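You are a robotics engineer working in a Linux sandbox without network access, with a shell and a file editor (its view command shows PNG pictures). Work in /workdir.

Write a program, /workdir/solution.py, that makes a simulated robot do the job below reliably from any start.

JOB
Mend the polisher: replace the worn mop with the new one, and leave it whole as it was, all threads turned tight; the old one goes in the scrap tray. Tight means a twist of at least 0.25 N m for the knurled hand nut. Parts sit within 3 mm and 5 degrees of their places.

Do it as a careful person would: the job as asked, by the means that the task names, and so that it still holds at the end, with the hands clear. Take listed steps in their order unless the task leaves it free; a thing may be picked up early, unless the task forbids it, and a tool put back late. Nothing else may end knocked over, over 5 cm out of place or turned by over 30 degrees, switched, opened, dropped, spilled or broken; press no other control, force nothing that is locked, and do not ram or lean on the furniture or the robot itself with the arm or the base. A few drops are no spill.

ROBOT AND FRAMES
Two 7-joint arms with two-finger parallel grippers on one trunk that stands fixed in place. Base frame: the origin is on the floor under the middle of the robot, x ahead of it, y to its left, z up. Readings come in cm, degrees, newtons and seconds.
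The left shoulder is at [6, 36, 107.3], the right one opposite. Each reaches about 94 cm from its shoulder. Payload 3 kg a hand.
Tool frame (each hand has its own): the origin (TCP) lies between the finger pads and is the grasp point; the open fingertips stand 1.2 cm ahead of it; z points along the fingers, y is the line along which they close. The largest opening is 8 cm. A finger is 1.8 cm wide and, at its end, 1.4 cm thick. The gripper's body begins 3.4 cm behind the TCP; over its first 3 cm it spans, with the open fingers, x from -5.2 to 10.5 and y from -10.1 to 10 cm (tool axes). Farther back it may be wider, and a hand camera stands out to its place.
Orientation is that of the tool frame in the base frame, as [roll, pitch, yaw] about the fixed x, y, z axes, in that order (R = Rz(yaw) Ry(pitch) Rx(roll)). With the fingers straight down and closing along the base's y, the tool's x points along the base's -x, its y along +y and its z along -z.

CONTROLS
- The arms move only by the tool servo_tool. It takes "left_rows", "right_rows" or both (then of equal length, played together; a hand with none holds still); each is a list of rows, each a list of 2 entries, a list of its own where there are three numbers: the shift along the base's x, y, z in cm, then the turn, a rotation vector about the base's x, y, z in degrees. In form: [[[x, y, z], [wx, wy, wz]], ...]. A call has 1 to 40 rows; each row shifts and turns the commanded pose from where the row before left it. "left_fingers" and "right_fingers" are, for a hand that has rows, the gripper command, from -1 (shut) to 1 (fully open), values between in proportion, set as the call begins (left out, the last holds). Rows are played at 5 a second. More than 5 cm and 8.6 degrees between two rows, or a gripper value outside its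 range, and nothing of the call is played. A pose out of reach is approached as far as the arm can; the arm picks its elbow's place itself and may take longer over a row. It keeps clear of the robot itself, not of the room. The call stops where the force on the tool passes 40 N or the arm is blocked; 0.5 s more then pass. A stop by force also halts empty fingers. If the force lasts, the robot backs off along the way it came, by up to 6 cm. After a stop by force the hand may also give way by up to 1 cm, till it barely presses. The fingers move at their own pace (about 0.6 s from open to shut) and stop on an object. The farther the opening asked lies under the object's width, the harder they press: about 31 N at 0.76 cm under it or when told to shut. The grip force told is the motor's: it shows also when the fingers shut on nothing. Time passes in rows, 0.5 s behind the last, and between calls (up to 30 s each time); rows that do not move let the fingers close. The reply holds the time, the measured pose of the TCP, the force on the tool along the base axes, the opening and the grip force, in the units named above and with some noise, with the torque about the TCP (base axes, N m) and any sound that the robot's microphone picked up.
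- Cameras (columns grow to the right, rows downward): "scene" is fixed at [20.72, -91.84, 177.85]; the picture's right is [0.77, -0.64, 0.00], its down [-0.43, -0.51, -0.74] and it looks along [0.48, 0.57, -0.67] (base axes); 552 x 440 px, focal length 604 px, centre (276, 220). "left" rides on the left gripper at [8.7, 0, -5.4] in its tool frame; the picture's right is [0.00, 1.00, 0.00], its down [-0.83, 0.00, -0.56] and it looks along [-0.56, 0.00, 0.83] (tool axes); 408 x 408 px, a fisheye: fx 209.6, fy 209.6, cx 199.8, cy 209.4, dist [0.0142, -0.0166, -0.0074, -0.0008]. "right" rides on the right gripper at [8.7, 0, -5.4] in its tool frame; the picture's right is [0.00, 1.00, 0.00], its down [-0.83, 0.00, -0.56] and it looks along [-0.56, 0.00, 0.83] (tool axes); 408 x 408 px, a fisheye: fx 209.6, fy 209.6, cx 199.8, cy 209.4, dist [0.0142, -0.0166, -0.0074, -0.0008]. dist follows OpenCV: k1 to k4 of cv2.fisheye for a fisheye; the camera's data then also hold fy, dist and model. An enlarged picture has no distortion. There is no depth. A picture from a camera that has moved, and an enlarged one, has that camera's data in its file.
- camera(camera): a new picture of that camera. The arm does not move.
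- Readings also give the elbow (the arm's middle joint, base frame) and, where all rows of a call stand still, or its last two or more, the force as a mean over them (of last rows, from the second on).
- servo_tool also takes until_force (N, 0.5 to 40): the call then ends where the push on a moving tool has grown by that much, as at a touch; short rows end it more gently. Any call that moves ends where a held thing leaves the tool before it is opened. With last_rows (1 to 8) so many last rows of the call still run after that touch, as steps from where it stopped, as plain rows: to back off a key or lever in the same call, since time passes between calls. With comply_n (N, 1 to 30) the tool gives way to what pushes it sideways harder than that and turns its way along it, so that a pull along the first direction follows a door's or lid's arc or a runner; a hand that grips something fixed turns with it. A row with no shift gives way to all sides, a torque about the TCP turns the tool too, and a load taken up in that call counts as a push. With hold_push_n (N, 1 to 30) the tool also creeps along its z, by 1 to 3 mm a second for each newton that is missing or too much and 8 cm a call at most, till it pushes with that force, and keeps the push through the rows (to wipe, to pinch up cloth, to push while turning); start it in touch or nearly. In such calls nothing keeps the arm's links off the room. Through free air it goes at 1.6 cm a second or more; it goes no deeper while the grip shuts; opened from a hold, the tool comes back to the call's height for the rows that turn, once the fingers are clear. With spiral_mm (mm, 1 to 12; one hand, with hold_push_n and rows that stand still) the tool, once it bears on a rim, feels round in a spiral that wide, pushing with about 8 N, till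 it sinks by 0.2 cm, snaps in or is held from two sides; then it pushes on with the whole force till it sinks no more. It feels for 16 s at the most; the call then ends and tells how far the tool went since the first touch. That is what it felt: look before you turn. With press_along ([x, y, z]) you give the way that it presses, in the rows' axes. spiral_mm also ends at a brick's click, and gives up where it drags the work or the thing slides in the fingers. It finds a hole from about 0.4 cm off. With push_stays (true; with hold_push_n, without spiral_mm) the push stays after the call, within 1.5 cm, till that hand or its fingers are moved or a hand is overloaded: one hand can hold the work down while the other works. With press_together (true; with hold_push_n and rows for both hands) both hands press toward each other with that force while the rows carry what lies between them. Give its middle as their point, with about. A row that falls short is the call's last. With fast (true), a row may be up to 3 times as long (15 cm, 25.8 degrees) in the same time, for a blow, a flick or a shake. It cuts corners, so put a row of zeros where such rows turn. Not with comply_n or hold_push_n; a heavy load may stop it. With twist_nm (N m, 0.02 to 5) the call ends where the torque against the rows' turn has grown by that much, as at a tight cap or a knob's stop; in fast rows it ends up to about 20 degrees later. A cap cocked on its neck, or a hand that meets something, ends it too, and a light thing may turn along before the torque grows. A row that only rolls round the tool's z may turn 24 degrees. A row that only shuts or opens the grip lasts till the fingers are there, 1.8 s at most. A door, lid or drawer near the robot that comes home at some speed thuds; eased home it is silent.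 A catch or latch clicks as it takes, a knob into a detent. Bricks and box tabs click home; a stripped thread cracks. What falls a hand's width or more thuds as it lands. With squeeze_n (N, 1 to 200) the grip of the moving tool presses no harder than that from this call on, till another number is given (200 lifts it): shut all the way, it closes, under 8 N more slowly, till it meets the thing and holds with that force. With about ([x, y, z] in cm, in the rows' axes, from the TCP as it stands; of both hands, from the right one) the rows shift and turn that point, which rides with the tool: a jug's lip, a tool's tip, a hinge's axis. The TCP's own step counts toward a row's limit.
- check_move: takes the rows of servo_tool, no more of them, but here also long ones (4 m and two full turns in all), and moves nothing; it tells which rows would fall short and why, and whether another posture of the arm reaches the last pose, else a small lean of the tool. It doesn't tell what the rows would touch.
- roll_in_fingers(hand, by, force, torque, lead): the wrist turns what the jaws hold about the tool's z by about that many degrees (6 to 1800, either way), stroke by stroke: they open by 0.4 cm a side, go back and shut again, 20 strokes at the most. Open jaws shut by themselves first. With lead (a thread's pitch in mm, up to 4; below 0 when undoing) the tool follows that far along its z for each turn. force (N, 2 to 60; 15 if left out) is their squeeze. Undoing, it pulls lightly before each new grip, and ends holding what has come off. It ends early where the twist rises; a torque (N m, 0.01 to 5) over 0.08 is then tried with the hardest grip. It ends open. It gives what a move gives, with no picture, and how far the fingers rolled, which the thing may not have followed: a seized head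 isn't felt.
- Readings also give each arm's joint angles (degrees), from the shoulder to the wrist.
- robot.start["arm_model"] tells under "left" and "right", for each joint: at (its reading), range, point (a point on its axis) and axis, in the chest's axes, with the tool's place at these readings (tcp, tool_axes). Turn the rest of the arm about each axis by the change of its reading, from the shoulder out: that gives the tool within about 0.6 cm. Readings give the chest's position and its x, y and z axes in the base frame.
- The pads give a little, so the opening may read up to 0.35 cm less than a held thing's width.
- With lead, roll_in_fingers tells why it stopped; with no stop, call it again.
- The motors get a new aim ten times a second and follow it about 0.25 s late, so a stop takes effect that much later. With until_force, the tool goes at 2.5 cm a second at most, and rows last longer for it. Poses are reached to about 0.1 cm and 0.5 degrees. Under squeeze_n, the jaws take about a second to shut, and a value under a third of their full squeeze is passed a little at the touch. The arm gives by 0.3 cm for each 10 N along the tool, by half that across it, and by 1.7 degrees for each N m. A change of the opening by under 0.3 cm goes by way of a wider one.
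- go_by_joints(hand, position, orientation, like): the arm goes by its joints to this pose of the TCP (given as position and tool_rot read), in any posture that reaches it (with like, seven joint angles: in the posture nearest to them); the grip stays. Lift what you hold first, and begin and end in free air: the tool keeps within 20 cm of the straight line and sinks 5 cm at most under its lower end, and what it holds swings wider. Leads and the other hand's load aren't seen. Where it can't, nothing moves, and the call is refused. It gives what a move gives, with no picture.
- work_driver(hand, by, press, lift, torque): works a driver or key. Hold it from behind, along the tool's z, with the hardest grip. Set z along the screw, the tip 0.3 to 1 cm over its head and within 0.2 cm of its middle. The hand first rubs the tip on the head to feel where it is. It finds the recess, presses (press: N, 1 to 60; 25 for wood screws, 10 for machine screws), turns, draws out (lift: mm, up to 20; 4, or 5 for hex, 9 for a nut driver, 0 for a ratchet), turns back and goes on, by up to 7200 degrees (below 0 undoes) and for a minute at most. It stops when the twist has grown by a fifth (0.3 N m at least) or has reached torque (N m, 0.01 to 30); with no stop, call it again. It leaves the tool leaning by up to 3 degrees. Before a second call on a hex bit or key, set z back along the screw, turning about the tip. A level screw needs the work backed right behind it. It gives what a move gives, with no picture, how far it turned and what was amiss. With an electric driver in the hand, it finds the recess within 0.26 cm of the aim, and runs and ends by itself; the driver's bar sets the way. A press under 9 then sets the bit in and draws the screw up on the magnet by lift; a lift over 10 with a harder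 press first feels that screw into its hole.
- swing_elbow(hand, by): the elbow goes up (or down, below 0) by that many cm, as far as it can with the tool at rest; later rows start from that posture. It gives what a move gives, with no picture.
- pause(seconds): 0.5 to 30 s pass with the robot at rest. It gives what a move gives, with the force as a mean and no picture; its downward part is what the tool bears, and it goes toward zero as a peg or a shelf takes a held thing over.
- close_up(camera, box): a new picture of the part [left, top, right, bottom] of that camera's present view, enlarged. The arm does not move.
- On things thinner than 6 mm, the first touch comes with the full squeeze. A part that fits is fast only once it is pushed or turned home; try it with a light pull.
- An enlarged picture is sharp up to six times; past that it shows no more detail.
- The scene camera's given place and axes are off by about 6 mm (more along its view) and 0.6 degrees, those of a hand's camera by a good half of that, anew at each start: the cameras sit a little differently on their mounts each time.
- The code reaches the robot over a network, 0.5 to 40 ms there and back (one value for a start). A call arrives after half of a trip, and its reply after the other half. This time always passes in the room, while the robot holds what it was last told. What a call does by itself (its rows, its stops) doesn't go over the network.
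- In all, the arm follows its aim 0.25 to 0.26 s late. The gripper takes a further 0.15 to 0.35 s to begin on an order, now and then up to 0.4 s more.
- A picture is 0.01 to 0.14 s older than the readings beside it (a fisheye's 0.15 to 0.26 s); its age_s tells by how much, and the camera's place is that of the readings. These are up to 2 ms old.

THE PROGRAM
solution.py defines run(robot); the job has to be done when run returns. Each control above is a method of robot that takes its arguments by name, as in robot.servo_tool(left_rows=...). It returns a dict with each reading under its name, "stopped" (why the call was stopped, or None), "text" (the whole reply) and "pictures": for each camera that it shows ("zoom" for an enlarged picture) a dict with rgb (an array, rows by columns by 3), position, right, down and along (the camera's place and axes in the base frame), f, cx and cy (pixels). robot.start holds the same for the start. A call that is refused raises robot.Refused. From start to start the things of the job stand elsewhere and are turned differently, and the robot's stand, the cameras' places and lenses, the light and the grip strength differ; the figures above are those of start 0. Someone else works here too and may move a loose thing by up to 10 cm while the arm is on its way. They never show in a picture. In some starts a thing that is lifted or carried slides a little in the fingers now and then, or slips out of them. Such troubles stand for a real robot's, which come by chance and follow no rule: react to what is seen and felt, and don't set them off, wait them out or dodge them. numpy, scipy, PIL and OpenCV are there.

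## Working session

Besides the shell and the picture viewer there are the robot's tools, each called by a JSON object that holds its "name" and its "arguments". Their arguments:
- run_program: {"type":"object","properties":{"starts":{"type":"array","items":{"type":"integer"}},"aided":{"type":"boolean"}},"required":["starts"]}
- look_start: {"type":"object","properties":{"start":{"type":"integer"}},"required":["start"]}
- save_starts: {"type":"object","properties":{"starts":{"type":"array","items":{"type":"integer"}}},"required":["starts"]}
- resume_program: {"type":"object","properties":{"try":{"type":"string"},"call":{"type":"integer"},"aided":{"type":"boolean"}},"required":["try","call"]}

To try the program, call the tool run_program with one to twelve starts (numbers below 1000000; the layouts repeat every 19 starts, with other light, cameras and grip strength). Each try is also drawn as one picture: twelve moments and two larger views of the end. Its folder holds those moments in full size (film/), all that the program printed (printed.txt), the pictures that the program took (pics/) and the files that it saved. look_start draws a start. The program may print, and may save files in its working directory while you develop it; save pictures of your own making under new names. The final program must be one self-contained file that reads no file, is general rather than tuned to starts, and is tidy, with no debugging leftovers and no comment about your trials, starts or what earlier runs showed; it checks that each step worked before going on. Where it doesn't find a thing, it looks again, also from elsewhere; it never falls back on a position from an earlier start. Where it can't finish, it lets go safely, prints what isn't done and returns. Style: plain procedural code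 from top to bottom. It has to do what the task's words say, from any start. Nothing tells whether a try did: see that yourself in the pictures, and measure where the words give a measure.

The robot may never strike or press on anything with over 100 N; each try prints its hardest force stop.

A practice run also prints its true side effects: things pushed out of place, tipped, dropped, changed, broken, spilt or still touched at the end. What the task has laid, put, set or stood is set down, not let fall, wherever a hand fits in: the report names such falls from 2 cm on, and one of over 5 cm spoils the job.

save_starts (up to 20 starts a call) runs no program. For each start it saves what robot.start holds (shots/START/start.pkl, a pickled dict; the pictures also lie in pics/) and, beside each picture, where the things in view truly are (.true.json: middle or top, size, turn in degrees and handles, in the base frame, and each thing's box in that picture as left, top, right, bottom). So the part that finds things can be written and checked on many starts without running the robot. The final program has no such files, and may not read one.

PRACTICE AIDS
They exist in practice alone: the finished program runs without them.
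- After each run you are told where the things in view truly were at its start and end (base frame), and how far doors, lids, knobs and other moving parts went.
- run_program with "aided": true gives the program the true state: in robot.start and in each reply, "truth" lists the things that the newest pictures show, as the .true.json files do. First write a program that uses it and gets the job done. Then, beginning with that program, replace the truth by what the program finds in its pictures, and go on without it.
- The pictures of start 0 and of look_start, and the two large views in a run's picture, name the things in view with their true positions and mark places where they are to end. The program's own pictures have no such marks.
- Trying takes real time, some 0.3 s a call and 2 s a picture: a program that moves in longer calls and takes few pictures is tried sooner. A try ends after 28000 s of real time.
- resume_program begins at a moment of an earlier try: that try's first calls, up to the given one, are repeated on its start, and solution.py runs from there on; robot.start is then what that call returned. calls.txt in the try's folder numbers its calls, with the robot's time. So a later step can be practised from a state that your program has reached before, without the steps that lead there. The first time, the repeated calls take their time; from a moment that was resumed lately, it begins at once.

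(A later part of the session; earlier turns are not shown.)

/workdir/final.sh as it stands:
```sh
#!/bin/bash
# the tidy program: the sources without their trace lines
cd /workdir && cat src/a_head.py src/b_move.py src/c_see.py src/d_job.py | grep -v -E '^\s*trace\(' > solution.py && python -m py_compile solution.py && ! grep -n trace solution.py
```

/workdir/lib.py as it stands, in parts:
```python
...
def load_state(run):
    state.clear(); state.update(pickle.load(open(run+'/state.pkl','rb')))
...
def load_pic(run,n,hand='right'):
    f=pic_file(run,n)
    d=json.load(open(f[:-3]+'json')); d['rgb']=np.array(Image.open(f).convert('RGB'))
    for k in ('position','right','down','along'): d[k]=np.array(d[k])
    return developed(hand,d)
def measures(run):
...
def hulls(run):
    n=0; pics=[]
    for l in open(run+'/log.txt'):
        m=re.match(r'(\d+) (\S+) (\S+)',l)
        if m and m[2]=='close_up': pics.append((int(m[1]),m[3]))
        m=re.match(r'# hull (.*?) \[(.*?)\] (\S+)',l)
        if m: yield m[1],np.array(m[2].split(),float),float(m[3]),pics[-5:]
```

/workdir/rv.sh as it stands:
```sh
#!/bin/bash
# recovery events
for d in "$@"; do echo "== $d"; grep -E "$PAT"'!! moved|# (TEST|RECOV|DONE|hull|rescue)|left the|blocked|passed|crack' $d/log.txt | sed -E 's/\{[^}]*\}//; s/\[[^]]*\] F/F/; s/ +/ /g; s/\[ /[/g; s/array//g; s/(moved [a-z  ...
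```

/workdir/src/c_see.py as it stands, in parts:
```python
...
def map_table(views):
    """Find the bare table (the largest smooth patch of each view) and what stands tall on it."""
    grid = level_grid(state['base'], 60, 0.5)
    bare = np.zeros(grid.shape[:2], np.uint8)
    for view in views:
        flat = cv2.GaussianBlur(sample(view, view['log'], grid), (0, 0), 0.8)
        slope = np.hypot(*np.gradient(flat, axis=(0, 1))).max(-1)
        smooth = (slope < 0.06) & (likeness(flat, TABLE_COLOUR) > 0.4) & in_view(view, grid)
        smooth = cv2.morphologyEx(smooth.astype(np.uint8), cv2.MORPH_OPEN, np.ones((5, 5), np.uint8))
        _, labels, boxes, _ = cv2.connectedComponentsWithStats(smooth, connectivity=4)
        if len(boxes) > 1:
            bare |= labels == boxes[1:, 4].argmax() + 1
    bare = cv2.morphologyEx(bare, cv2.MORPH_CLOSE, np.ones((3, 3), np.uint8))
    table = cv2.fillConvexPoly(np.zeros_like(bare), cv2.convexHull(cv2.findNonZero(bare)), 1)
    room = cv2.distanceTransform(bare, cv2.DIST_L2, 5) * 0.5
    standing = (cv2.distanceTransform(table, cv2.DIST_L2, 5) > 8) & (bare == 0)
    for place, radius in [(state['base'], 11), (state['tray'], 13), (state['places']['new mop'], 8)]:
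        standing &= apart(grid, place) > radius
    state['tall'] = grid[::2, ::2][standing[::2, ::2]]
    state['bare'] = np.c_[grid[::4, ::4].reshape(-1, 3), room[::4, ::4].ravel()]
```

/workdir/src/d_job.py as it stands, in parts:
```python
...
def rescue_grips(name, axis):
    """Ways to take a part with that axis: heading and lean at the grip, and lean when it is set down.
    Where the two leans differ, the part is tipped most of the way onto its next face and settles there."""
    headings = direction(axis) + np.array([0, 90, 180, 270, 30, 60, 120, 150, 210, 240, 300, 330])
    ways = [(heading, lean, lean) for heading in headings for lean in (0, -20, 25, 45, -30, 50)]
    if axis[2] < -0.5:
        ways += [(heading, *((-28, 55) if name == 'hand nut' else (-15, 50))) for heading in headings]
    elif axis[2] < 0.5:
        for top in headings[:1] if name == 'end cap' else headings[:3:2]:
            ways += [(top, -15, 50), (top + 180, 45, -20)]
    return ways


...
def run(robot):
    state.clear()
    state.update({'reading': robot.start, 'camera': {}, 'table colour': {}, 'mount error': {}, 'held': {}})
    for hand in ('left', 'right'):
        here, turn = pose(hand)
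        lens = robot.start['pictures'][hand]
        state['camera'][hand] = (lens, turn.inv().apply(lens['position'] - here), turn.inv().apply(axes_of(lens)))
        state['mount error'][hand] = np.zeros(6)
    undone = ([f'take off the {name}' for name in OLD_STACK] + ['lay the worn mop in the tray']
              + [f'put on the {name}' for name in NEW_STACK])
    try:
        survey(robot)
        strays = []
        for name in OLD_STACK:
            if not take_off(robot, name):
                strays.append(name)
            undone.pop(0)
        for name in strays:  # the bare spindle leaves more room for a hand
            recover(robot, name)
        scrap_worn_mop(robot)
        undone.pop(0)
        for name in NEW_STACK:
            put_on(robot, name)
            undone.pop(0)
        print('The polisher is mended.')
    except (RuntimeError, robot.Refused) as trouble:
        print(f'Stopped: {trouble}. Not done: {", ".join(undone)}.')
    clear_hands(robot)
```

```bash
cd /workdir && PAT='# on spindle|' ./rv.sh runs/030_start1{45,49,51,55} | grep -v -E 'hull' | cut -c1-110; for d in runs/030_start1*; do echo $d $(grep -c 'TEST DROP' $d/log.txt) $(grep -c 'TEST tipped' $d/log.txt) $(grep '# boss' $d/log.txt | awk '{printf "%s ",$3}') "|" $(grep '# on spindle' $d/log.txt | sed 's/# on spindle//' | tr -s ' ' | tr '\n' ';'); done
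```

```text
== runs/030_start145
# TEST DROP at spindle hand nut
 !! moved knurled hand nut  [78.5 -19. 91.5] tilt 0
# on spindle hand nut [0. -0.01 1.07]
# TEST tip [0. 0. 1.]
# rescue hand nut right [64.75 -11. 75.09] [-0. -0. -1.] -180.0 -28 55 [64.63 -11.02 74.04]
 !! moved knurled hand nut  [64.5 -10.9 76.2] tilt 90
# TEST tip [0. 1. 0.]
# rescue hand nut right [64.67 -10.87 76.16] [-0. -1. -0.] 90.0 -15 50 [64.63 -11.02 74.04]
 !! moved knurled hand nut  [64.6 -11.2 74.9] tilt 0
# TEST tipped
319 r 664.0 [78.31, -61.32, 84.04]: the held thing left the tool
 !! moved cotton mop  [78.6 -60.8 75.6] tilt 0
# TEST DROP at spindle worn mop
 !! moved worn mop  [78.5 -19.1 81.6] tilt 0
# on spindle worn mop [0. -0.05 -0. ]
# TEST DROP at spindle worn mop
 !! moved worn mop  [78.5 -19. 81.6] tilt 0
# on spindle worn mop [-0. 0.02 0.03]
422 r 854.9 [72.54, 2.77, 85.92]: the held thing left the tool
 !! moved worn mop  [72.6 3.1 75.6] tilt 0
642 r 1195.1 [64.87, -11.26, 89.89]: the held thing left the tool
 !! moved knurled hand nut  [63.6 -10.8 74.9] tilt 0
== runs/030_start149
# TEST DROP at spindle end cap
# on spindle end cap [-0. 0.05 0.09]
# TEST DROP hand nut
 !! moved knurled hand nut  [58.9 -8.6 74.9] tilt 180
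# rescue hand nut right [58.8 -8.75 74.98] [-0. -0. -1.] -171.02 -28 55 [64.51 -11.13 74. ]
# TEST DROP hand nut
 !! moved knurled hand nut  [57.5 1.1 74.9] tilt 180
# rescue hand nut right [57.49 1. 75.06] [-0. 0. -1.] 178.71 -28 55 [64.51 -11.13 74. ]
# rescue hand nut right [64.5 -11.5 76.05] [-0.01 -1. 0. ] 89.43 -15 50 [64.51 -11.13 74. ]
 !! moved knurled hand nut  [64.5 -11.3 74.9] tilt 180
# rescue hand nut right [64.44 -11.38 74.94] [-0. 0. -1.] 178.93 -28 55 [64.51 -11.13 74. ]
# rescue hand nut right [69.49 -5.11 75.02] [-0. 0. -1.] 443.8 -28 55 [64.51 -11.13 74. ]
 !! moved knurled hand nut  [64. -10. 76.2] tilt 90
# rescue hand nut right [63.97 -9.91 76.08] [0.88 0.48 0. ] 208.48 -15 50 [64.51 -11.13 74. ]
# rescue hand nut right [64.05 -10.99 74.92] [-0. 0. -1.] 441.73 -28 55 [64.51 -11.13 74. ]
 !! moved knurled hand nut  [64.1 -10.8 76.2] tilt 90
# rescue hand nut right [64.13 -10.9 76.08] [0.86 0.5 0. ] 210.27 -15 50 [64.51 -11.13 74. ]
 !! moved knurled hand nut  [64.8 -11.1 74.9] tilt 180
# rescue hand nut right [64.7 -11.23 74.99] [-0. 0. -1.] 172.22 -28 55 [64.51 -11.13 74. ]
 !! moved knurled hand nut  [65.6 -9.5 76.2] tilt 90
# rescue hand nut right [65.54 -9.57 76. ] [0.87 -0.5 0. ] 149.99 -15 50 [66.51 -9.13 74. ]
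 !! moved knurled hand nut  [66.6 -9.1 74.9] tilt 180
# rescue hand nut right [66.57 -9.22 75. ] [-0. 0. -1.] 174.91 -28 55 [66.51 -9.13 74. ]
# rescue hand nut right [67.01 -8.83 75.98] [0.88 0.47 0. ] 208.31 -15 50 [66.51 -9.13 74. ]
 !! moved knurled hand nut  [66.7 -9. 74.9] tilt 180
# rescue hand nut right [66.65 -9.16 75. ] [-0. -0. -1.] -169.83 -28 55 [66.51 -9.13 74. ]
 !! moved knurled hand nut  [66.7 -9.7 76.2] tilt 90
# rescue hand nut right [66.77 -9.94 76.07] [0.86 0.52 0. ] 211.0 -15 50 [66.51 -9.13 74. ]
 !! moved knurled hand nut  [66.4 -10. 74.9] tilt 180
# rescue hand nut right [66.36 -10.08 74.95] [-0. -0. -1.] -173.25 -28 55 [66.51 -9.13 74. ]
 !! moved knurled hand nut  [65.9 -8.4 76.2] tilt 90
# rescue hand nut right [65.93 -8.5 76.09] [0.86 0.51 0. ] 210.54 -15 50 [66.51 -9.13 74. ]
 !! moved knurled hand nut  [66.7 -8.8 74.9] tilt 180
# rescue hand nut right [66.7 -8.94 74.99] [-0. 0. -1.] 175.41 -28 55 [66.51 -9.13 74. ]
 !! moved knurled hand nut  [63.1 -9. 76.2] tilt 90
# rescue hand nut right [63.02 -9.02 76.03] [0. -1. 0.] 270.04 45 -20 [64.51 -13.13 74. ]
 !! moved knurled hand nut  [64.5 -13.2 74.9] tilt 180
# rescue hand nut right [64.46 -13.36 74.94] [-0. -0. -1.] -174.87 -28 55 [64.51 -13.13 74. ]
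 !! moved knurled hand nut  [64.3 -12.9 76.2] tilt 90
# rescue hand nut right [64.26 -12.9 75.97] [0.5 -0.87 0. ] 119.98 -15 50 [64.51 -13.13 74. ]
 !! moved knurled hand nut  [64.7 -13.2 74.9] tilt 180
# rescue hand nut right [64.63 -13.28 74.96] [-0. -0. -1.] -171.91 -28 55 [64.51 -13.13 74. ]
 !! moved knurled hand nut  [61.8 -14.5 76.2] tilt 90
# rescue hand nut right [61.82 -14.55 75.94] [0.51 -0.86 0. ] -59.13 -15 50 [66.51 -9.13 74. ]
 !! moved knurled hand nut  [66.2 -8.8 74.9] tilt 0
== runs/030_start151
# TEST DROP hand nut
 !! moved knurled hand nut  [62.7 1.5 74.9] tilt 180
# rescue hand nut right [62.53 1.41 75.11] [-0. 0. -1.] 175.17 -28 55 [66.34 -13.1 74.02]
# TEST DROP hand nut
 !! moved knurled hand nut  [65.6 -9.8 74.9] tilt 180
# rescue hand nut right [65.47 -9.89 75.04] [-0. -0. -1.] -171.79 -28 55 [66.34 -11.1 74.02]
# TEST DROP hand nut
 !! moved knurled hand nut  [62.9 -5.5 76.2] tilt 90
# rescue hand nut right [62.78 -5.51 76.13] [-0.45 0.89 0. ] 116.75 -15 50 [66.34 -13.1 74.02]
 !! moved knurled hand nut  [66.2 -12.8 74.9] tilt 0
 !! moved knurled hand nut  [64.5 -17.9 74.9] tilt 0
681 r 1341.2 [78.31, -18.75, 91.12]: the force on the tool passed its limit at 40 N (the readings are from aft
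== runs/030_start155
# TEST DROP hand nut
 !! moved knurled hand nut  [64.5 -13.1 74.9] tilt 0
# TEST tip [0. 0. 1.]
# rescue hand nut right [64.61 -13.18 75.04] [-0. -0. -1.] -180.0 -28 55 [64.65 -13.12 74.04]
# TEST DROP hand nut
 !! moved knurled hand nut  [69.1 -8.3 74.9] tilt 180
# TEST tip [-0. 0. -1.]
# rescue hand nut right [69.16 -8.45 75.11] [0. -0. 1.] -5.08 0 0 [64.65 -15.12 74.04]
# TEST tipped
# rescue hand nut right [64.9 -15.19 75.03] [-0. 0. -1.] 171.45 -28 55 [64.65 -15.12 74.04]
# TEST DROP hand nut
 !! moved knurled hand nut  [64.5 -14.9 74.9] tilt 180
# rescue hand nut right [64.58 -14.96 75.02] [-0. 0. -1.] 173.51 -28 55 [64.65 -15.12 74.04]
 !! moved knurled hand nut  [64.8 -14.9 76.2] tilt 90
# rescue hand nut right [64.92 -14.96 76.04] [0.56 -0.83 0. ] 123.95 -15 50 [64.65 -15.12 74.04]
404 r 677.1 [64.31, -14.7, 82.69]: the held thing left the tool
 !! moved knurled hand nut  [61.2 -12.5 74.9] tilt 180
# rescue hand nut right [61.26 -12.54 75. ] [-0. 0. -1.] 179.68 -28 55 [64.65 -13.12 74.04]
 !! moved knurled hand nut  [65.6 -14.4 76.2] tilt 90
# rescue hand nut right [65.77 -14.45 76.15] [0.86 0.52 0. ] 211.18 -15 50 [64.65 -15.12 74.04]
 !! moved knurled hand nut  [64.3 -14.5 74.9] tilt 180
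# rescue hand nut right [64.43 -14.52 75.03] [-0. -0. -1.] -171.53 -28 55 [64.65 -13.12 74.04]
 !! moved knurled hand nut  [64.6 -12.9 76.2] tilt 90
# rescue hand nut right [64.67 -12.93 75.96] [0.49 -0.87 0. ] 119.56 -15 50 [64.65 -13.12 74.04]
 !! moved knurled hand nut  [65. -12.3 74.9] tilt 180
# rescue hand nut right [65.11 -12.41 75.05] [-0. 0. -1.] 178.3 -28 55 [64.65 -13.12 74.04]
 !! moved knurled hand nut  [64.6 -13.2 76.2] tilt 90
# rescue hand nut right [64.7 -13.2 76.09] [0.5 -0.87 0. ] -60.13 -15 50 [64.65 -13.12 74.04]
 !! moved knurled hand nut  [64.8 -13.3 74.9] tilt 0
runs/030_start144 1 0 | worn mop [-0. 0. -0.07];
runs/030_start145 3 1 -1.48 -0.17 -1.52 -1.53 | hand nut [ 0. -0.01 1.07]; worn mop [ 0. -0.05 -0. ]; worn mop [-0. 0.02 0.03];
runs/030_start146 3 1 -1.51 -1.51 2.25 2.24 -0.52 -1.5 | new mop [ 0. -0.05 0.14]; new mop [ 0. -0.02 -0.06];
runs/030_start147 3 1 -1.42 2.24 2.13 -0.47 2.15 -0.51 -1.46 |
runs/030_start148 0 0 |
runs/030_start149 3 0 2.12 2.25 -0.49 2.15 2.23 0.26 2.01 -0.24 2.13 -0.5 2.18 -0.31 2.24 -0.26 2.08 -0.25 2.22 0.5 2.19 -0.53 2.2 -0.53 -1.24 | end cap [-0. 0.05 0.09];
runs/030_start150 3 0 -1.39 -1.41 | worn mop [-0. 0.08 -0.06];
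runs/030_start151 3 0 2.24 2.22 0.19 -1.49 -1.58 |
runs/030_start152 3 1 -1.42 -0.2 2.11 -1.4 | clamp flange [-0. 0.06 0.8 ];
runs/030_start153 3 1 -1.51 -1.53 -1.53 2.23 0.5 2.17 0.49 -1.51 |
runs/030_start154 3 1 -1.51 -0.21 -1.49 | worn mop [ 0. -0.02 -0.04]; new mop [-0. 0.03 -0.05]; new mop [-0. -0. 0.01];
runs/030_start155 3 1 -1.46 -1.48 2.23 2.19 2.1 0.53 2.15 -0.26 2.18 0.53 2.2 0.53 -1.48 |
```

```bash
cd /workdir && sed -i "s/for top in headings\[:1\] if name == 'end cap' else headings\[:3:2\]:/for top in headings[:3:2] if name == 'spacer' else headings[:1]:/" src/d_job.py && grep -n "for top in" src/d_job.py; grep -n -B22 -A14 'passed its limit' runs/030_start151/log.txt | cut -c1-210 | sed 's/^[0-9]*.//'
```

```text
249:        for top in headings[:3:2] if name == 'spacer' else headings[:1]:
660 r 1256.2 [78.48, -18.99, 91.51] [-179.1, -0.1, 179.6] F [0.22, 0.2, 0.0] Tz -0.02 w 8.0 0.0 q7 14.4 {'rows': 4, 'fingers': 1.0} 
661 r 1256.9 [78.48, -18.97, 91.5] [-179.1, -0.2, -173.5] F [0.3, 1.1, -0.9] Tz 0.03 w 8.0 0.0 q7 8.0 {'rows': 1} 
662 r 1257.8 [78.35, -19.12, 91.51] [-180.0, 0.0, 179.7] F [0.1, 0.2, -0.4] Tz 0.0 w 8.0 0.0 q7 13.7 {'rows': 2} 
663 r 1258.8 [78.34, -19.12, 91.51] [180.0, 0.0, -179.8] F [-0.4, 0.5, 0.3] Tz -0.02 w 8.0 0.1 q7 13.2 {'rows': 2} 
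664 r 1302.0 [78.52, -19.01, 91.27] [-179.0, -0.1, 179.9] F [0.16, -0.03, -0.03] Tz -0.03 w 6.52 0.0 q7 14.4 {'hand': 'right', 'by': 540, 'force': 22, 'lead': 1.75, 'torque': 0.4} 
665 r 1303.6 [78.53, -19.01, 91.27] [-179.0, -0.1, 179.9] F [0.0, -0.09, 0.12] Tz -0.03 w 8.01 0.1 q7 14.4 {'rows': 4, 'fingers': 1.0} 
666 r 1304.3 [78.53, -19.01, 91.26] [-179.0, -0.2, -172.8] F [0.1, -0.3, 0.4] Tz 0.02 w 8.01 0.1 q7 7.6 {'rows': 1} 
667 r 1305.2 [78.33, -19.11, 91.3] [179.8, -0.2, 179.7] F [-0.3, -0.2, -1.0] Tz -0.02 w 8.01 0.1 q7 13.8 {'rows': 2} 
668 r 1306.2 [78.3, -19.11, 91.29] [-179.9, 0.2, -179.8] F [0.6, 0.9, 0.1] Tz -0.01 w 8.01 0.0 q7 13.6 {'rows': 2} 
669 r 1320.9 [78.32, -18.95, 91.26] [180.0, 0.2, 165.5] F [0.18, 0.15, 0.08] Tz -0.01 w 6.56 0.0 q7 27.4 {'hand': 'right', 'by': 540, 'force': 22, 'lead': 1.75, 'torque': 0.4} the twist at the wrist rose to
# nut [-0.02  0.15  0.14]
670 r 1322.7 [78.32, -18.95, 91.25] [180.0, 0.2, 165.5] F [0.02, -0.02, 0.03] Tz -0.02 w 8.0 0.0 q7 27.4 {'rows': 4, 'fingers': 1.0} 
671 r 1323.8 [78.31, -18.92, 91.26] [-179.9, 0.2, -174.0] F [-0.1, -0.4, 0.7] Tz 0.02 w 8.0 0.0 q7 8.3 {'rows': 3} 
672 r 1324.7 [78.31, -19.11, 91.16] [-179.9, 0.2, 179.8] F [0.7, -0.7, 0.0] Tz 0.01 w 8.0 0.1 q7 13.9 {'rows': 2} 
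673 r 1325.7 [78.35, -19.07, 91.08] [179.8, -0.2, 179.8] F [0.1, 0.2, 0.1] Tz 0.01 w 8.0 0.0 q7 13.7 {'rows': 2} 
674 r 1328.4 [78.34, -19.01, 91.05] [179.8, -0.1, 179.9] F [2.14, 1.87, 0.11] Tz 0.23 w 4.32 39.9 q7 13.8 {'rows': 7, 'fingers': -1.0} 
675 r 1330.3 [78.46, -18.91, 91.07] [179.9, 0.0, 120.1] F [6.6, 4.4, -0.1] Tz 0.13 w 4.22 35.5 q7 69.5 {'rows': 4} 
676 r 1332.8 [78.47, -18.91, 91.06] [179.9, 0.0, 120.0] F [0.05, 0.39, -0.28] Tz -0.01 w 7.99 0.1 q7 69.7 {'rows': 4, 'fingers': 1.0} 
677 r 1335.1 [78.3, -19.08, 91.02] [179.8, -0.2, -177.4] F [-0.4, 0.8, 0.6] Tz 0.01 w 7.99 0.1 q7 11.2 {'rows': 8} 
678 r 1336.0 [78.44, -19.12, 91.17] [-179.8, 0.1, 179.7] F [-0.1, 0.2, 0.0] Tz -0.02 w 7.99 0.0 q7 14.1 {'rows': 2} 
679 r 1337.0 [78.31, -19.15, 91.04] [179.8, -0.2, -179.8] F [0.4, -0.5, 0.1] Tz 0.03 w 7.99 0.1 q7 13.4 {'rows': 2} 
680 r 1339.7 [78.24, -19.02, 91.05] [179.7, -0.2, -179.8] F [0.29, 2.65, 0.08] Tz 0.02 w 4.2 40.1 q7 13.5 {'rows': 7, 'fingers': -1.0} 
681 r 1341.2 [78.31, -18.75, 91.12] [179.9, -0.1, 124.9] F [-1.7, 1.2, 1.4] Tz -0.07 w 4.27 40.7 q7 65.3 {'rows': 4} stopped in row 4 (right hand): the force on the tool passed its limit at 40 N (the readin
682 r 1343.0 [78.31, -18.79, 91.11] [179.8, -0.1, 124.9] F [-0.23, 0.6, -0.05] Tz 0.04 w 7.98 0.2 q7 65.2 {'rows': 4, 'fingers': 1.0} 
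683 r 1345.1 [78.38, -18.82, 91.04] [-179.9, 0.0, -176.9] F [0.1, -0.7, 0.3] Tz -0.03 w 7.98 0.0 q7 11.2 {'rows': 8} 
684 r 1346.0 [78.35, -19.06, 91.2] [179.7, 0.3, 179.8] F [-0.3, -0.4, -0.3] Tz 0.01 w 7.98 0.0 q7 13.8 {'rows': 2} 
685 r 1347.0 [78.24, -19.12, 91.06] [179.7, -0.4, 179.8] F [0.7, -0.1, -0.3] Tz -0.03 w 7.98 0.0 q7 13.7 {'rows': 2} 
686 r 1349.7 [78.29, -19.02, 91.01] [179.9, -0.2, 179.9] F [0.28, 2.81, 0.08] Tz -0.1 w 4.2 39.1 q7 13.8 {'rows': 7, 'fingers': -1.0} 
687 r 1350.6 [78.27, -19.02, 91.01] [179.8, -0.2, 179.4] F [0.7, 5.4, -0.6] Tz 0.42 w 4.24 39.9 q7 14.3 {'rows': 2} 
688 r 1351.3 [78.26, -19.02, 91.01] [179.8, -0.2, 179.0] F [0.67, 4.17, -0.04] Tz 0.3 w 4.2 39.3 q7 14.6 {'rows': 1} 
689 r 1352.1 [78.25, -19.02, 91.01] [179.8, -0.2, 178.8] F [0.14, 4.05, 0.03] Tz 0.28 w 4.2 39.6 q7 14.8 {'rows': 1} 
690 r 1352.8 [78.25, -19.02, 91.01] [179.8, -0.3, 178.7] F [-0.22, 4.48, 0.02] Tz 0.59 w 4.2 39.2 q7 14.9 {'rows': 1} 
691 r 1353.5 [78.25, -19.02, 91.01] [179.8, -0.3, 178.6] F [-0.36, 4.87, 0.03] Tz -0.27 w 4.2 39.4 q7 14.9 {'rows': 1} 
692 r 1354.3 [78.25, -19.02, 91.01] [179.8, -0.3, 178.6] F [-0.05, 4.55, 0.16] Tz 0.36 w 4.2 39.1 q7 15.0 {'rows': 1} 
693 r 1355.0 [78.25, -19.02, 91.01] [179.7, -0.3, 178.6] F [0.03, 4.73, -0.14] Tz 0.34 w 4.2 39.0 q7 15.0 {'rows': 1} 
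694 r 1355.7 [78.25, -19.02, 91.01] [179.8, -0.3, 178.5] F [-0.66, 4.99, 0.36] Tz 0.3 w 4.2 39.7 q7 15.0 {'rows': 1} 
695 r 1356.5 [78.24, -19.02, 91.01] [179.7, -0.3, 178.5] F [-0.31, 4.93, 0.18] Tz 0.3 w 4.2 39.5 q7 15.0 {'rows': 1} 
```

```bash
cd /workdir && python3 - <<'E'
def sub(f,a,b):
    s=open(f).read(); assert s.count(a)==1,(f,a,s.count(a)); open(f,'w').write(s.replace(a,b))
sub('src/d_job.py',"except (RuntimeError, robot.Refused) as trouble:","except (RuntimeError, ValueError, robot.Refused) as trouble:")
sub('src/c_see.py',"""    bare = cv2.morphologyEx(bare, cv2.MORPH_CLOSE, np.ones((3, 3), np.uint8))
""","""    if not bare.any():
        raise RuntimeError('no bare table was found')
    bare = cv2.morphologyEx(bare, cv2.MORPH_CLOSE, np.ones((3, 3), np.uint8))
""")
E
./final.sh; wc solution.py; awk 'length>120' solution.py | head; python3 -m pyflakes solution.py 2>&1 | head; grep -n -i -E 'truth|open\(|pickle|trial|start [0-9]' solution.py; cp solution.py final_v1.py
```

```text
 1144  6598 53425 solution.py
python3.13: No module named pyflakes
```

{"name": "run_program", "arguments": {"starts": [156,157,158,159,160,161,162,163,164,165,166,167]}}

```text
start 156: the program ran to its end; ended at 1208 s after 602 calls; force stops 0; side effects: none; picture: runs/031_start156/film.png
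truly, at the start (base frame, cm): new mop middle [79.4, -37.0, 75.6], turned 48.0 degrees; cotton mop middle [78.5, -14.0, 86.8], turned -90.0 degrees; clamp flange middle [78.5, -14.0, 89.0], turned -90.0 degrees; knurled hand nut middle [78.5, -14.0, 90.5], turned -90.0 degrees; end cap middle [78.5, -14.0, 92.4], turned -90.0 degrees; worn mop middle [78.5, -14.0, 81.6], turned -90.0 degrees; scrap tray top [84.5, 28.0, 74.4], turned -90.0 degrees; scrap tray middle [84.5, 28.0, 75.2], turned -90.0 degrees
truly, at the end (base frame, cm): clamp flange middle [78.6, -14.0, 79.4], turned -90.0 degrees; new mop middle [78.5, -14.0, 81.6], turned 65.0 degrees; cotton mop middle [78.6, -14.0, 86.8], turned -89.0 degrees; clamp flange middle [78.6, -14.0, 89.0], turned -90.0 degrees; knurled hand nut middle [78.5, -14.0, 90.5], turned -128.0 degrees; end cap middle [78.5, -14.0, 92.4], turned -90.0 degrees; worn mop middle [84.8, 27.5, 76.0], turned -76.0 degrees; scrap tray top [84.5, 28.0, 74.4], turned -90.0 degrees
The polisher is mended.

start 157: the program ran to its end; ended at 1205 s after 591 calls; force stops 0; side effects: none; picture: runs/031_start157/film.png
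truly, at the start (base frame, cm): new mop middle [79.5, -35.8, 75.6], turned -87.0 degrees; cotton mop middle [78.5, -14.0, 86.8], turned -90.0 degrees; clamp flange middle [78.5, -14.0, 89.0], turned -90.0 degrees; knurled hand nut middle [78.5, -14.0, 90.5], turned -90.0 degrees; end cap middle [78.5, -14.0, 92.4], turned -90.0 degrees; worn mop middle [78.5, -14.0, 81.6], turned -90.0 degrees; scrap tray top [84.5, 28.0, 74.4], turned -90.0 degrees
truly, at the end (base frame, cm): clamp flange middle [78.5, -14.0, 79.4], turned -90.0 degrees; new mop middle [78.5, -14.0, 81.6], turned -70.0 degrees; spacer middle [78.5, -14.0, 84.2], turned -89.0 degrees; cotton mop middle [78.6, -14.0, 86.8], turned -90.0 degrees; clamp flange middle [78.5, -14.0, 89.0], turned -90.0 degrees; knurled hand nut middle [78.5, -14.0, 90.5], turned -125.0 degrees; end cap middle [78.5, -14.0, 92.4], turned -89.0 degrees; worn mop middle [84.8, 28.5, 76.0], turned -76.0 degrees; scrap tray top [84.5, 28.0, 74.4], turned -90.0 degrees
The polisher is mended.

start 158: the program ran to its end; ended at 1340 s after 696 calls; force stops 0; side effects: none; picture: runs/031_start158/film.png
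truly, at the start (base frame, cm): new mop middle [84.0, -43.5, 75.6], turned -153.0 degrees; cotton mop middle [78.5, -19.0, 86.8], turned -90.0 degrees; clamp flange middle [78.5, -19.0, 89.0], turned -90.0 degrees; knurled hand nut middle [78.5, -19.0, 90.5], turned -90.0 degrees; end cap middle [78.5, -19.0, 92.4], turned -90.0 degrees; worn mop middle [78.5, -19.0, 81.6], turned -90.0 degrees; scrap tray top [84.5, 23.0, 74.4], turned -90.0 degrees
truly, at the end (base frame, cm): clamp flange middle [78.5, -19.0, 79.4], turned -90.0 degrees; new mop middle [78.5, -19.0, 81.6], turned -134.0 degrees; cotton mop middle [78.6, -19.0, 86.8], turned -92.0 degrees; clamp flange middle [78.5, -19.0, 89.0], turned -85.0 degrees; knurled hand nut middle [78.5, -19.0, 90.5], turned -118.0 degrees; end cap middle [78.5, -19.0, 92.4], turned -103.0 degrees; worn mop middle [84.7, 22.8, 76.0], turned -66.0 degrees; scrap tray top [84.5, 23.0, 74.4], turned -90.0 degrees
The polisher is mended.

start 159: the program ran to its end; ended at 1198 s after 585 calls; force stops 0; side effects: none; picture: runs/031_start159/film.png
truly, at the start (base frame, cm): new mop middle [81.4, -31.8, 75.6], turned -49.0 degrees; cotton mop middle [78.5, -14.0, 86.8], turned -90.0 degrees; clamp flange middle [78.5, -14.0, 89.0], turned -90.0 degrees; knurled hand nut middle [78.5, -14.0, 90.5], turned -90.0 degrees; end cap middle [78.5, -14.0, 92.4], turned -90.0 degrees; worn mop middle [78.5, -14.0, 81.6], turned -90.0 degrees; scrap tray top [84.5, 28.0, 74.4], turned -90.0 degrees
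truly, at the end (base frame, cm): clamp flange middle [78.5, -14.0, 79.4], turned -90.0 degrees; new mop middle [78.5, -14.0, 81.6], turned -34.0 degrees; spacer middle [78.5, -13.9, 84.2], turned -90.0 degrees; cotton mop middle [78.5, -14.0, 86.8], turned -89.0 degrees; clamp flange middle [78.5, -13.9, 89.0], turned -90.0 degrees; knurled hand nut middle [78.5, -14.0, 90.5], turned -97.0 degrees; end cap middle [78.5, -14.0, 92.4], turned -90.0 degrees; worn mop middle [84.8, 27.9, 76.0], turned -77.0 degrees; scrap tray top [84.5, 28.0, 74.4], turned -90.0 degrees
The polisher is mended.

start 160: the program ran to its end; ended at 1237 s after 610 calls; force stops 0; side effects: none; picture: runs/031_start160/film.png
truly, at the start (base frame, cm): new mop middle [81.4, -37.2, 75.6], turned -83.0 degrees; cotton mop middle [78.5, -19.0, 86.8], turned -90.0 degrees; clamp flange middle [78.5, -19.0, 89.0], turned -90.0 degrees; knurled hand nut middle [78.5, -19.0, 90.5], turned -90.0 degrees; end cap middle [78.5, -19.0, 92.4], turned -90.0 degrees; worn mop middle [78.5, -19.0, 81.6], turned -90.0 degrees; scrap tray top [84.5, 23.0, 74.4], turned -90.0 degrees
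truly, at the end (base frame, cm): clamp flange middle [78.5, -19.0, 79.4], turned -90.0 degrees; new mop middle [78.5, -19.0, 81.6], turned -68.0 degrees; cotton mop middle [78.5, -19.0, 86.8], turned -90.0 degrees; clamp flange middle [78.5, -18.9, 89.0], turned -90.0 degrees; knurled hand nut middle [78.5, -19.0, 90.5], turned -99.0 degrees; end cap middle [78.5, -19.0, 92.4], turned -89.0 degrees; worn mop middle [84.7, 22.5, 76.0], turned -67.0 degrees; scrap tray top [84.5, 23.0, 74.4], turned -90.0 degrees
The polisher is mended.

start 161: the program ran to its end; ended at 1198 s after 545 calls; force stops 0; side effects: none; picture: runs/031_start161/film.png
truly, at the start (base frame, cm): new mop middle [89.5, -33.8, 75.6], turned -14.0 degrees; cotton mop middle [78.5, -19.0, 86.8], turned -90.0 degrees; clamp flange middle [78.5, -19.0, 89.0], turned -90.0 degrees; knurled hand nut middle [78.5, -19.0, 90.5], turned -90.0 degrees; end cap middle [78.5, -19.0, 92.4], turned -90.0 degrees; worn mop middle [78.5, -19.0, 81.6], turned -90.0 degrees; scrap tray top [84.5, 23.0, 74.4], turned -90.0 degrees
truly, at the end (base frame, cm): clamp flange middle [78.5, -19.0, 79.4], turned -91.0 degrees; new mop middle [78.5, -19.0, 81.6], turned -1.0 degrees; cotton mop middle [78.6, -19.0, 86.8], turned -91.0 degrees; clamp flange middle [78.5, -18.9, 89.0], turned -90.0 degrees; knurled hand nut middle [78.5, -19.0, 90.5], turned -133.0 degrees; end cap middle [78.5, -19.0, 92.4], turned -89.0 degrees; worn mop middle [84.9, 22.8, 76.0], turned -67.0 degrees; scrap tray top [84.5, 23.0, 74.4], turned -90.0 degrees
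The polisher is mended.

start 162: the program ran to its end; ended at 1160 s after 521 calls; force stops 0; side effects: none; picture: runs/031_start162/film.png
truly, at the start (base frame, cm): new mop middle [71.2, -34.2, 75.6], turned -20.0 degrees; cotton mop middle [78.5, -19.0, 86.8], turned -90.0 degrees; clamp flange middle [78.5, -19.0, 89.0], turned -90.0 degrees; knurled hand nut middle [78.5, -19.0, 90.5], turned -90.0 degrees; end cap middle [78.5, -19.0, 92.4], turned -90.0 degrees; worn mop middle [78.5, -19.0, 81.6], turned -90.0 degrees; scrap tray top [84.5, 23.0, 74.4], turned -90.0 degrees
truly, at the end (base frame, cm): clamp flange middle [78.5, -19.0, 79.4], turned -90.0 degrees; new mop middle [78.5, -19.0, 81.6], turned -7.0 degrees; cotton mop middle [78.5, -19.0, 86.8], turned -89.0 degrees; clamp flange middle [78.4, -19.0, 89.0], turned -90.0 degrees; knurled hand nut middle [78.5, -19.0, 90.5], turned -131.0 degrees; end cap middle [78.5, -19.0, 92.4], turned -90.0 degrees; worn mop middle [84.8, 22.7, 76.0], turned -56.0 degrees; scrap tray top [84.5, 23.0, 74.4], turned -90.0 degrees
The polisher is mended.

start 163: the program ran to its end; ended at 1223 s after 600 calls; force stops 0; side effects: none; picture: runs/031_start163/film.png
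truly, at the start (base frame, cm): new mop middle [64.4, -17.7, 75.6], turned -174.0 degrees; cotton mop middle [78.5, -14.0, 86.8], turned -90.0 degrees; clamp flange middle [78.5, -14.0, 89.0], turned -90.0 degrees; knurled hand nut middle [78.5, -14.0, 90.5], turned -90.0 degrees; end cap middle [78.5, -14.0, 92.4], turned -90.0 degrees; worn mop middle [78.5, -14.0, 81.6], turned -90.0 degrees; scrap tray top [84.5, 28.0, 74.4], turned -90.0 degrees
truly, at the end (base frame, cm): clamp flange middle [78.6, -14.0, 79.4], turned -90.0 degrees; new mop middle [78.5, -14.0, 81.6], turned -175.0 degrees; spacer middle [78.6, -14.0, 84.2], turned -89.0 degrees; cotton mop middle [78.6, -14.0, 86.8], turned -90.0 degrees; clamp flange middle [78.5, -13.9, 89.0], turned -90.0 degrees; knurled hand nut middle [78.5, -14.0, 90.5], turned -159.0 degrees; end cap middle [78.5, -14.0, 92.4], turned -62.0 degrees; worn mop middle [84.6, 27.7, 76.0], turned -77.0 degrees; scrap tray top [84.5, 28.0, 74.4], turned -90.0 degrees
The polisher is mended.

start 164: the program ran to its end; ended at 1144 s after 505 calls; force stops 0; side effects: none; picture: runs/031_start164/film.png
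truly, at the start (base frame, cm): new mop middle [91.8, -36.4, 75.6], turned -52.0 degrees; cotton mop middle [78.5, -19.0, 86.8], turned -90.0 degrees; clamp flange middle [78.5, -19.0, 89.0], turned -90.0 degrees; knurled hand nut middle [78.5, -19.0, 90.5], turned -90.0 degrees; end cap middle [78.5, -19.0, 92.4], turned -90.0 degrees; worn mop middle [78.5, -19.0, 81.6], turned -90.0 degrees; scrap tray top [84.5, 23.0, 74.4], turned -90.0 degrees
truly, at the end (base frame, cm): clamp flange middle [78.5, -19.0, 79.4], turned -90.0 degrees; new mop middle [78.5, -19.0, 81.6], turned -29.0 degrees; cotton mop middle [78.5, -19.1, 86.8], turned -91.0 degrees; clamp flange middle [78.5, -18.9, 89.0], turned -90.0 degrees; knurled hand nut middle [78.5, -19.0, 90.5], turned -131.0 degrees; end cap middle [78.5, -19.0, 92.4], turned -89.0 degrees; worn mop middle [84.8, 22.6, 76.0], turned -68.0 degrees; scrap tray top [84.5, 23.0, 74.4], turned -90.0 degrees
The polisher is mended.

start 165: the program ran to its end; ended at 1230 s after 627 calls; force stops 0; side effects: none; picture: runs/031_start165/film.png
truly, at the start (base frame, cm): new mop middle [83.2, -37.9, 75.6], turned -21.0 degrees; cotton mop middle [78.5, -19.0, 86.8], turned -90.0 degrees; clamp flange middle [78.5, -19.0, 89.0], turned -90.0 degrees; knurled hand nut middle [78.5, -19.0, 90.5], turned -90.0 degrees; end cap middle [78.5, -19.0, 92.4], turned -90.0 degrees; worn mop middle [78.5, -19.0, 81.6], turned -90.0 degrees; scrap tray top [84.5, 23.0, 74.4], turned -90.0 degrees; scrap tray middle [84.5, 23.0, 75.2], turned -90.0 degrees
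truly, at the end (base frame, cm): clamp flange middle [78.5, -19.0, 79.4], turned -90.0 degrees; new mop middle [78.5, -19.0, 81.6], turned -6.0 degrees; cotton mop middle [78.4, -19.0, 86.8], turned -92.0 degrees; clamp flange middle [78.6, -19.0, 89.0], turned -91.0 degrees; knurled hand nut middle [78.5, -19.0, 90.5], turned -132.0 degrees; end cap middle [78.5, -19.0, 92.4], turned -90.0 degrees; worn mop middle [84.8, 22.8, 76.0], turned -67.0 degrees; scrap tray top [84.5, 23.0, 74.4], turned -90.0 degrees
The polisher is mended.

start 166: the program ran to its end; ended at 1342 s after 742 calls; force stops 0; side effects: none; picture: runs/031_start166/film.png
truly, at the start (base frame, cm): new mop middle [76.6, -48.3, 75.6], turned -12.0 degrees; cotton mop middle [78.5, -19.0, 86.8], turned -90.0 degrees; clamp flange middle [78.5, -19.0, 89.0], turned -90.0 degrees; knurled hand nut middle [78.5, -19.0, 90.5], turned -90.0 degrees; end cap middle [78.5, -19.0, 92.4], turned -90.0 degrees; worn mop middle [78.5, -19.0, 81.6], turned -90.0 degrees; scrap tray top [84.5, 23.0, 74.4], turned -90.0 degrees
truly, at the end (base frame, cm): clamp flange middle [78.5, -19.0, 79.4], turned -91.0 degrees; new mop middle [78.5, -19.0, 81.6], turned -8.0 degrees; cotton mop middle [78.6, -19.0, 86.8], turned -91.0 degrees; clamp flange middle [78.5, -19.0, 89.0], turned -90.0 degrees; knurled hand nut middle [78.5, -19.0, 90.5], turned -129.0 degrees; end cap middle [78.5, -19.0, 92.4], turned -90.0 degrees; worn mop middle [84.6, 22.8, 76.0], turned -67.0 degrees; scrap tray top [84.5, 23.0, 74.4], turned -90.0 degrees
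The polisher is mended.

start 167: the program ran to its end; ended at 1222 s after 595 calls; force stops 0; side effects: none; picture: runs/031_start167/film.png
truly, at the start (base frame, cm): new mop middle [82.6, -44.5, 75.6], turned 0.0 degrees; cotton mop middle [78.5, -19.0, 86.8], turned -90.0 degrees; clamp flange middle [78.5, -19.0, 89.0], turned -90.0 degrees; knurled hand nut middle [78.5, -19.0, 90.5], turned -90.0 degrees; end cap middle [78.5, -19.0, 92.4], turned -90.0 degrees; worn mop middle [78.5, -19.0, 81.6], turned -90.0 degrees; scrap tray top [84.5, 23.0, 74.4], turned -90.0 degrees
truly, at the end (base frame, cm): clamp flange middle [78.5, -19.0, 79.4], turned -90.0 degrees; new mop middle [78.5, -19.0, 81.6], turned 20.0 degrees; cotton mop middle [78.4, -19.0, 86.8], turned -90.0 degrees; clamp flange middle [78.5, -19.1, 89.0], turned -91.0 degrees; knurled hand nut middle [78.5, -19.0, 90.5], turned -126.0 degrees; end cap middle [78.5, -19.0, 92.4], turned -90.0 degrees; worn mop middle [85.0, 22.7, 76.0], turned -67.0 degrees; scrap tray top [84.5, 23.0, 74.4], turned -90.0 degrees
The polisher is mended.
```

View /workdir/runs/031_start166/film.png

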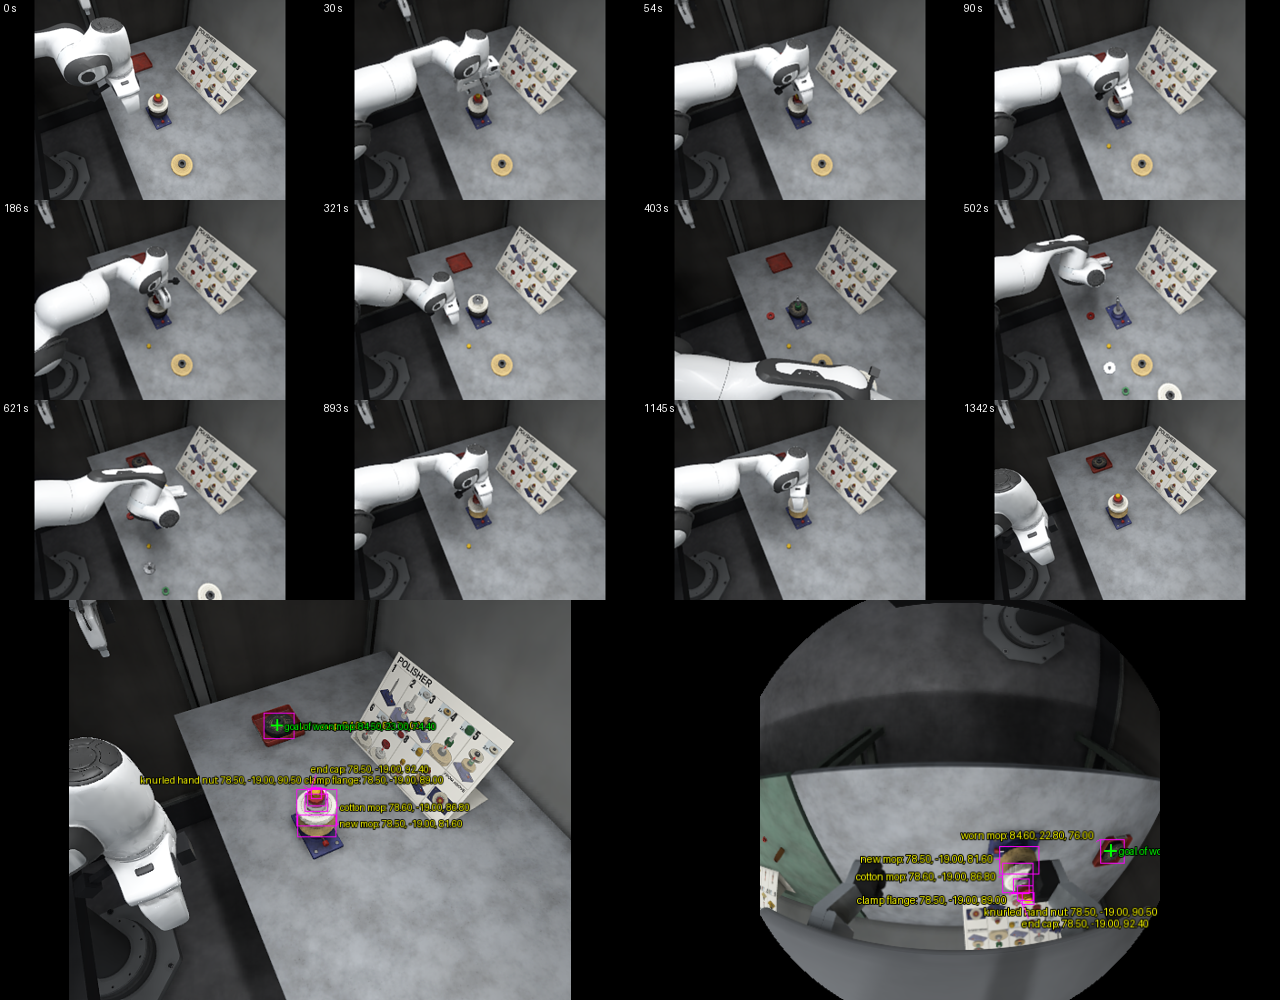

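```bash
cd /workdir; ls runs/031_start166 runs/031_start166/film; head -5 runs/031_start166/calls.txt | cut -c1-250; tail -3 runs/031_start166/calls.txt | cut -c1-250; grep -c -i 'left the tool' runs/031_*/calls.txt
```

```text
runs/031_start166:
calls.txt
film
film.png
pics
printed.txt
solution.py

runs/031_start166/film:
00_0s.png
01_30s.png
02_54s.png
03_90s.png
04_186s.png
05_321s.png
06_403s.png
07_502s.png
08_621s.png
09_893s.png
10_1145s.png
11_1342s.png
1 1.6 s servo_tool
2 2.3 s servo_tool
3 2.3 s camera
4 4.2 s servo_tool
5 5.0 s servo_tool
740 1339.9 s servo_tool
741 1340.9 s servo_tool
742 1342.2 s servo_tool
runs/031_start156/calls.txt:0
runs/031_start157/calls.txt:0
runs/031_start158/calls.txt:0
runs/031_start159/calls.txt:0
runs/031_start160/calls.txt:0
runs/031_start161/calls.txt:0
runs/031_start162/calls.txt:0
runs/031_start163/calls.txt:0
runs/031_start164/calls.txt:0
runs/031_start165/calls.txt:0
runs/031_start166/calls.txt:0
runs/031_start167/calls.txt:0
```

```bash
cd /workdir && grep -h -E '!! moved (clamp flange|spacer|cotton|new mop|worn mop)' runs/0[123]*_start*/log.txt | awk '{n=$3; for(i=1;i<=NF;i++) if($i=="tilt") t=$(i+1); b=(t<8?"0":t<60?"lean":t<120?"90":"180"); c[n" "b]++} END{for(k in c) print k,c[k]}' | sort
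cat > t5.py <<'E'
exec(open('lib.py').read())
ims=[]
run='runs/030_start148'; load_state(run)
for n,hand,name,place,d,c,col in measures(run):
    if name in ('clamp flange','spacer'): ims.append(cv2.resize(load_pic(run,n,hand)['rgb'],(260,260)))
ims=ims[:10]
extra=[]
for run in sorted(glob.glob('runs/0[23]*_start*')):
    try: hs=[h for h in hulls(run) if h[0]=='spacer' and abs(h[2]-1.57)<0.1]
    except Exception: continue
    if hs:
        load_state(run); extra=[cv2.resize(load_pic(run,n,h)['rgb'],(260,260)) for n,h in hs[0][3]]; break
ims=(ims+[ims[0]*0]*10)[:10]+extra
Image.fromarray(np.vstack([np.hstack(ims[i:i+5]) for i in range(0,len(ims),5)])).save('m1.png')
E
python3 t5.py
```

```text
clamp 0 1600
cotton 0 14
cotton lean 7
new 0 17
new 180 1
spacer 0 42
spacer 180 7
spacer 90 9
spacer lean 1
worn 0 25
```

View /workdir/m1.png

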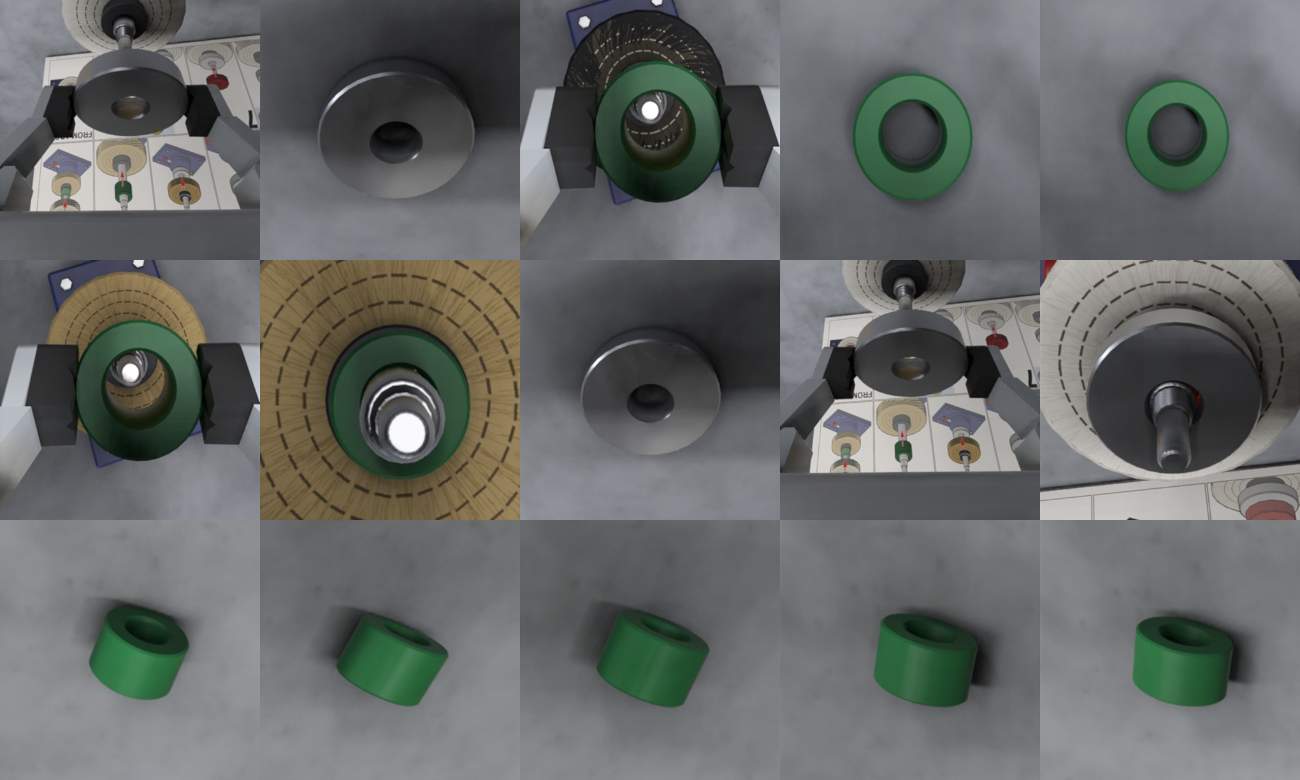

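```bash
cd /workdir && grep -l -E '!! moved new mop.*tilt 1[2-8][0-9]' runs/0*_start*/log.txt; f=$(grep -l -E '!! moved new mop.*tilt 1[2-8][0-9]' runs/0*_start*/log.txt | head -1); grep -B8 -A40 -E '!! moved new mop.*tilt 1[2-8][0-9]' $f | grep -v -E '^[0-9]+ [lr] ' | cut -c1-170; cat $(dirname $f)/printed.txt | tail -3
```

```text
runs/026_start116/log.txt
# TEST DROP new mop
   !! moved new mop [ 80.4 -24.7  96.4] -> [ 96.2 -57.8  75.6] tilt 180 yaw 43.0
567 camera right
571 close_up right
# measure new mop [ 78.11 -19.73  79.68] [-0.43 -0.59 -0.34] 0.18 0.05
575 camera right
# spot new mop [ 95.82 -56.43  74.03] 0.25
579 close_up right
# measure new mop [ 95.   -57.6   75.48] [-0.82 -1.17  1.45] 0.24 0.99
583 out of reach
584 out of reach
585 out of reach
586 out of reach
587 out of reach
588 out of reach
589 out of reach
590 out of reach
591 out of reach
592 out of reach
593 out of reach
594 out of reach
595 out of reach
596 out of reach
Stopped: the new mop lies where no hand gets at it. Not done: put on the new mop, put on the spacer, put on the cotton mop, put on the clamp flange, put on the hand nut, put on the end cap.
```

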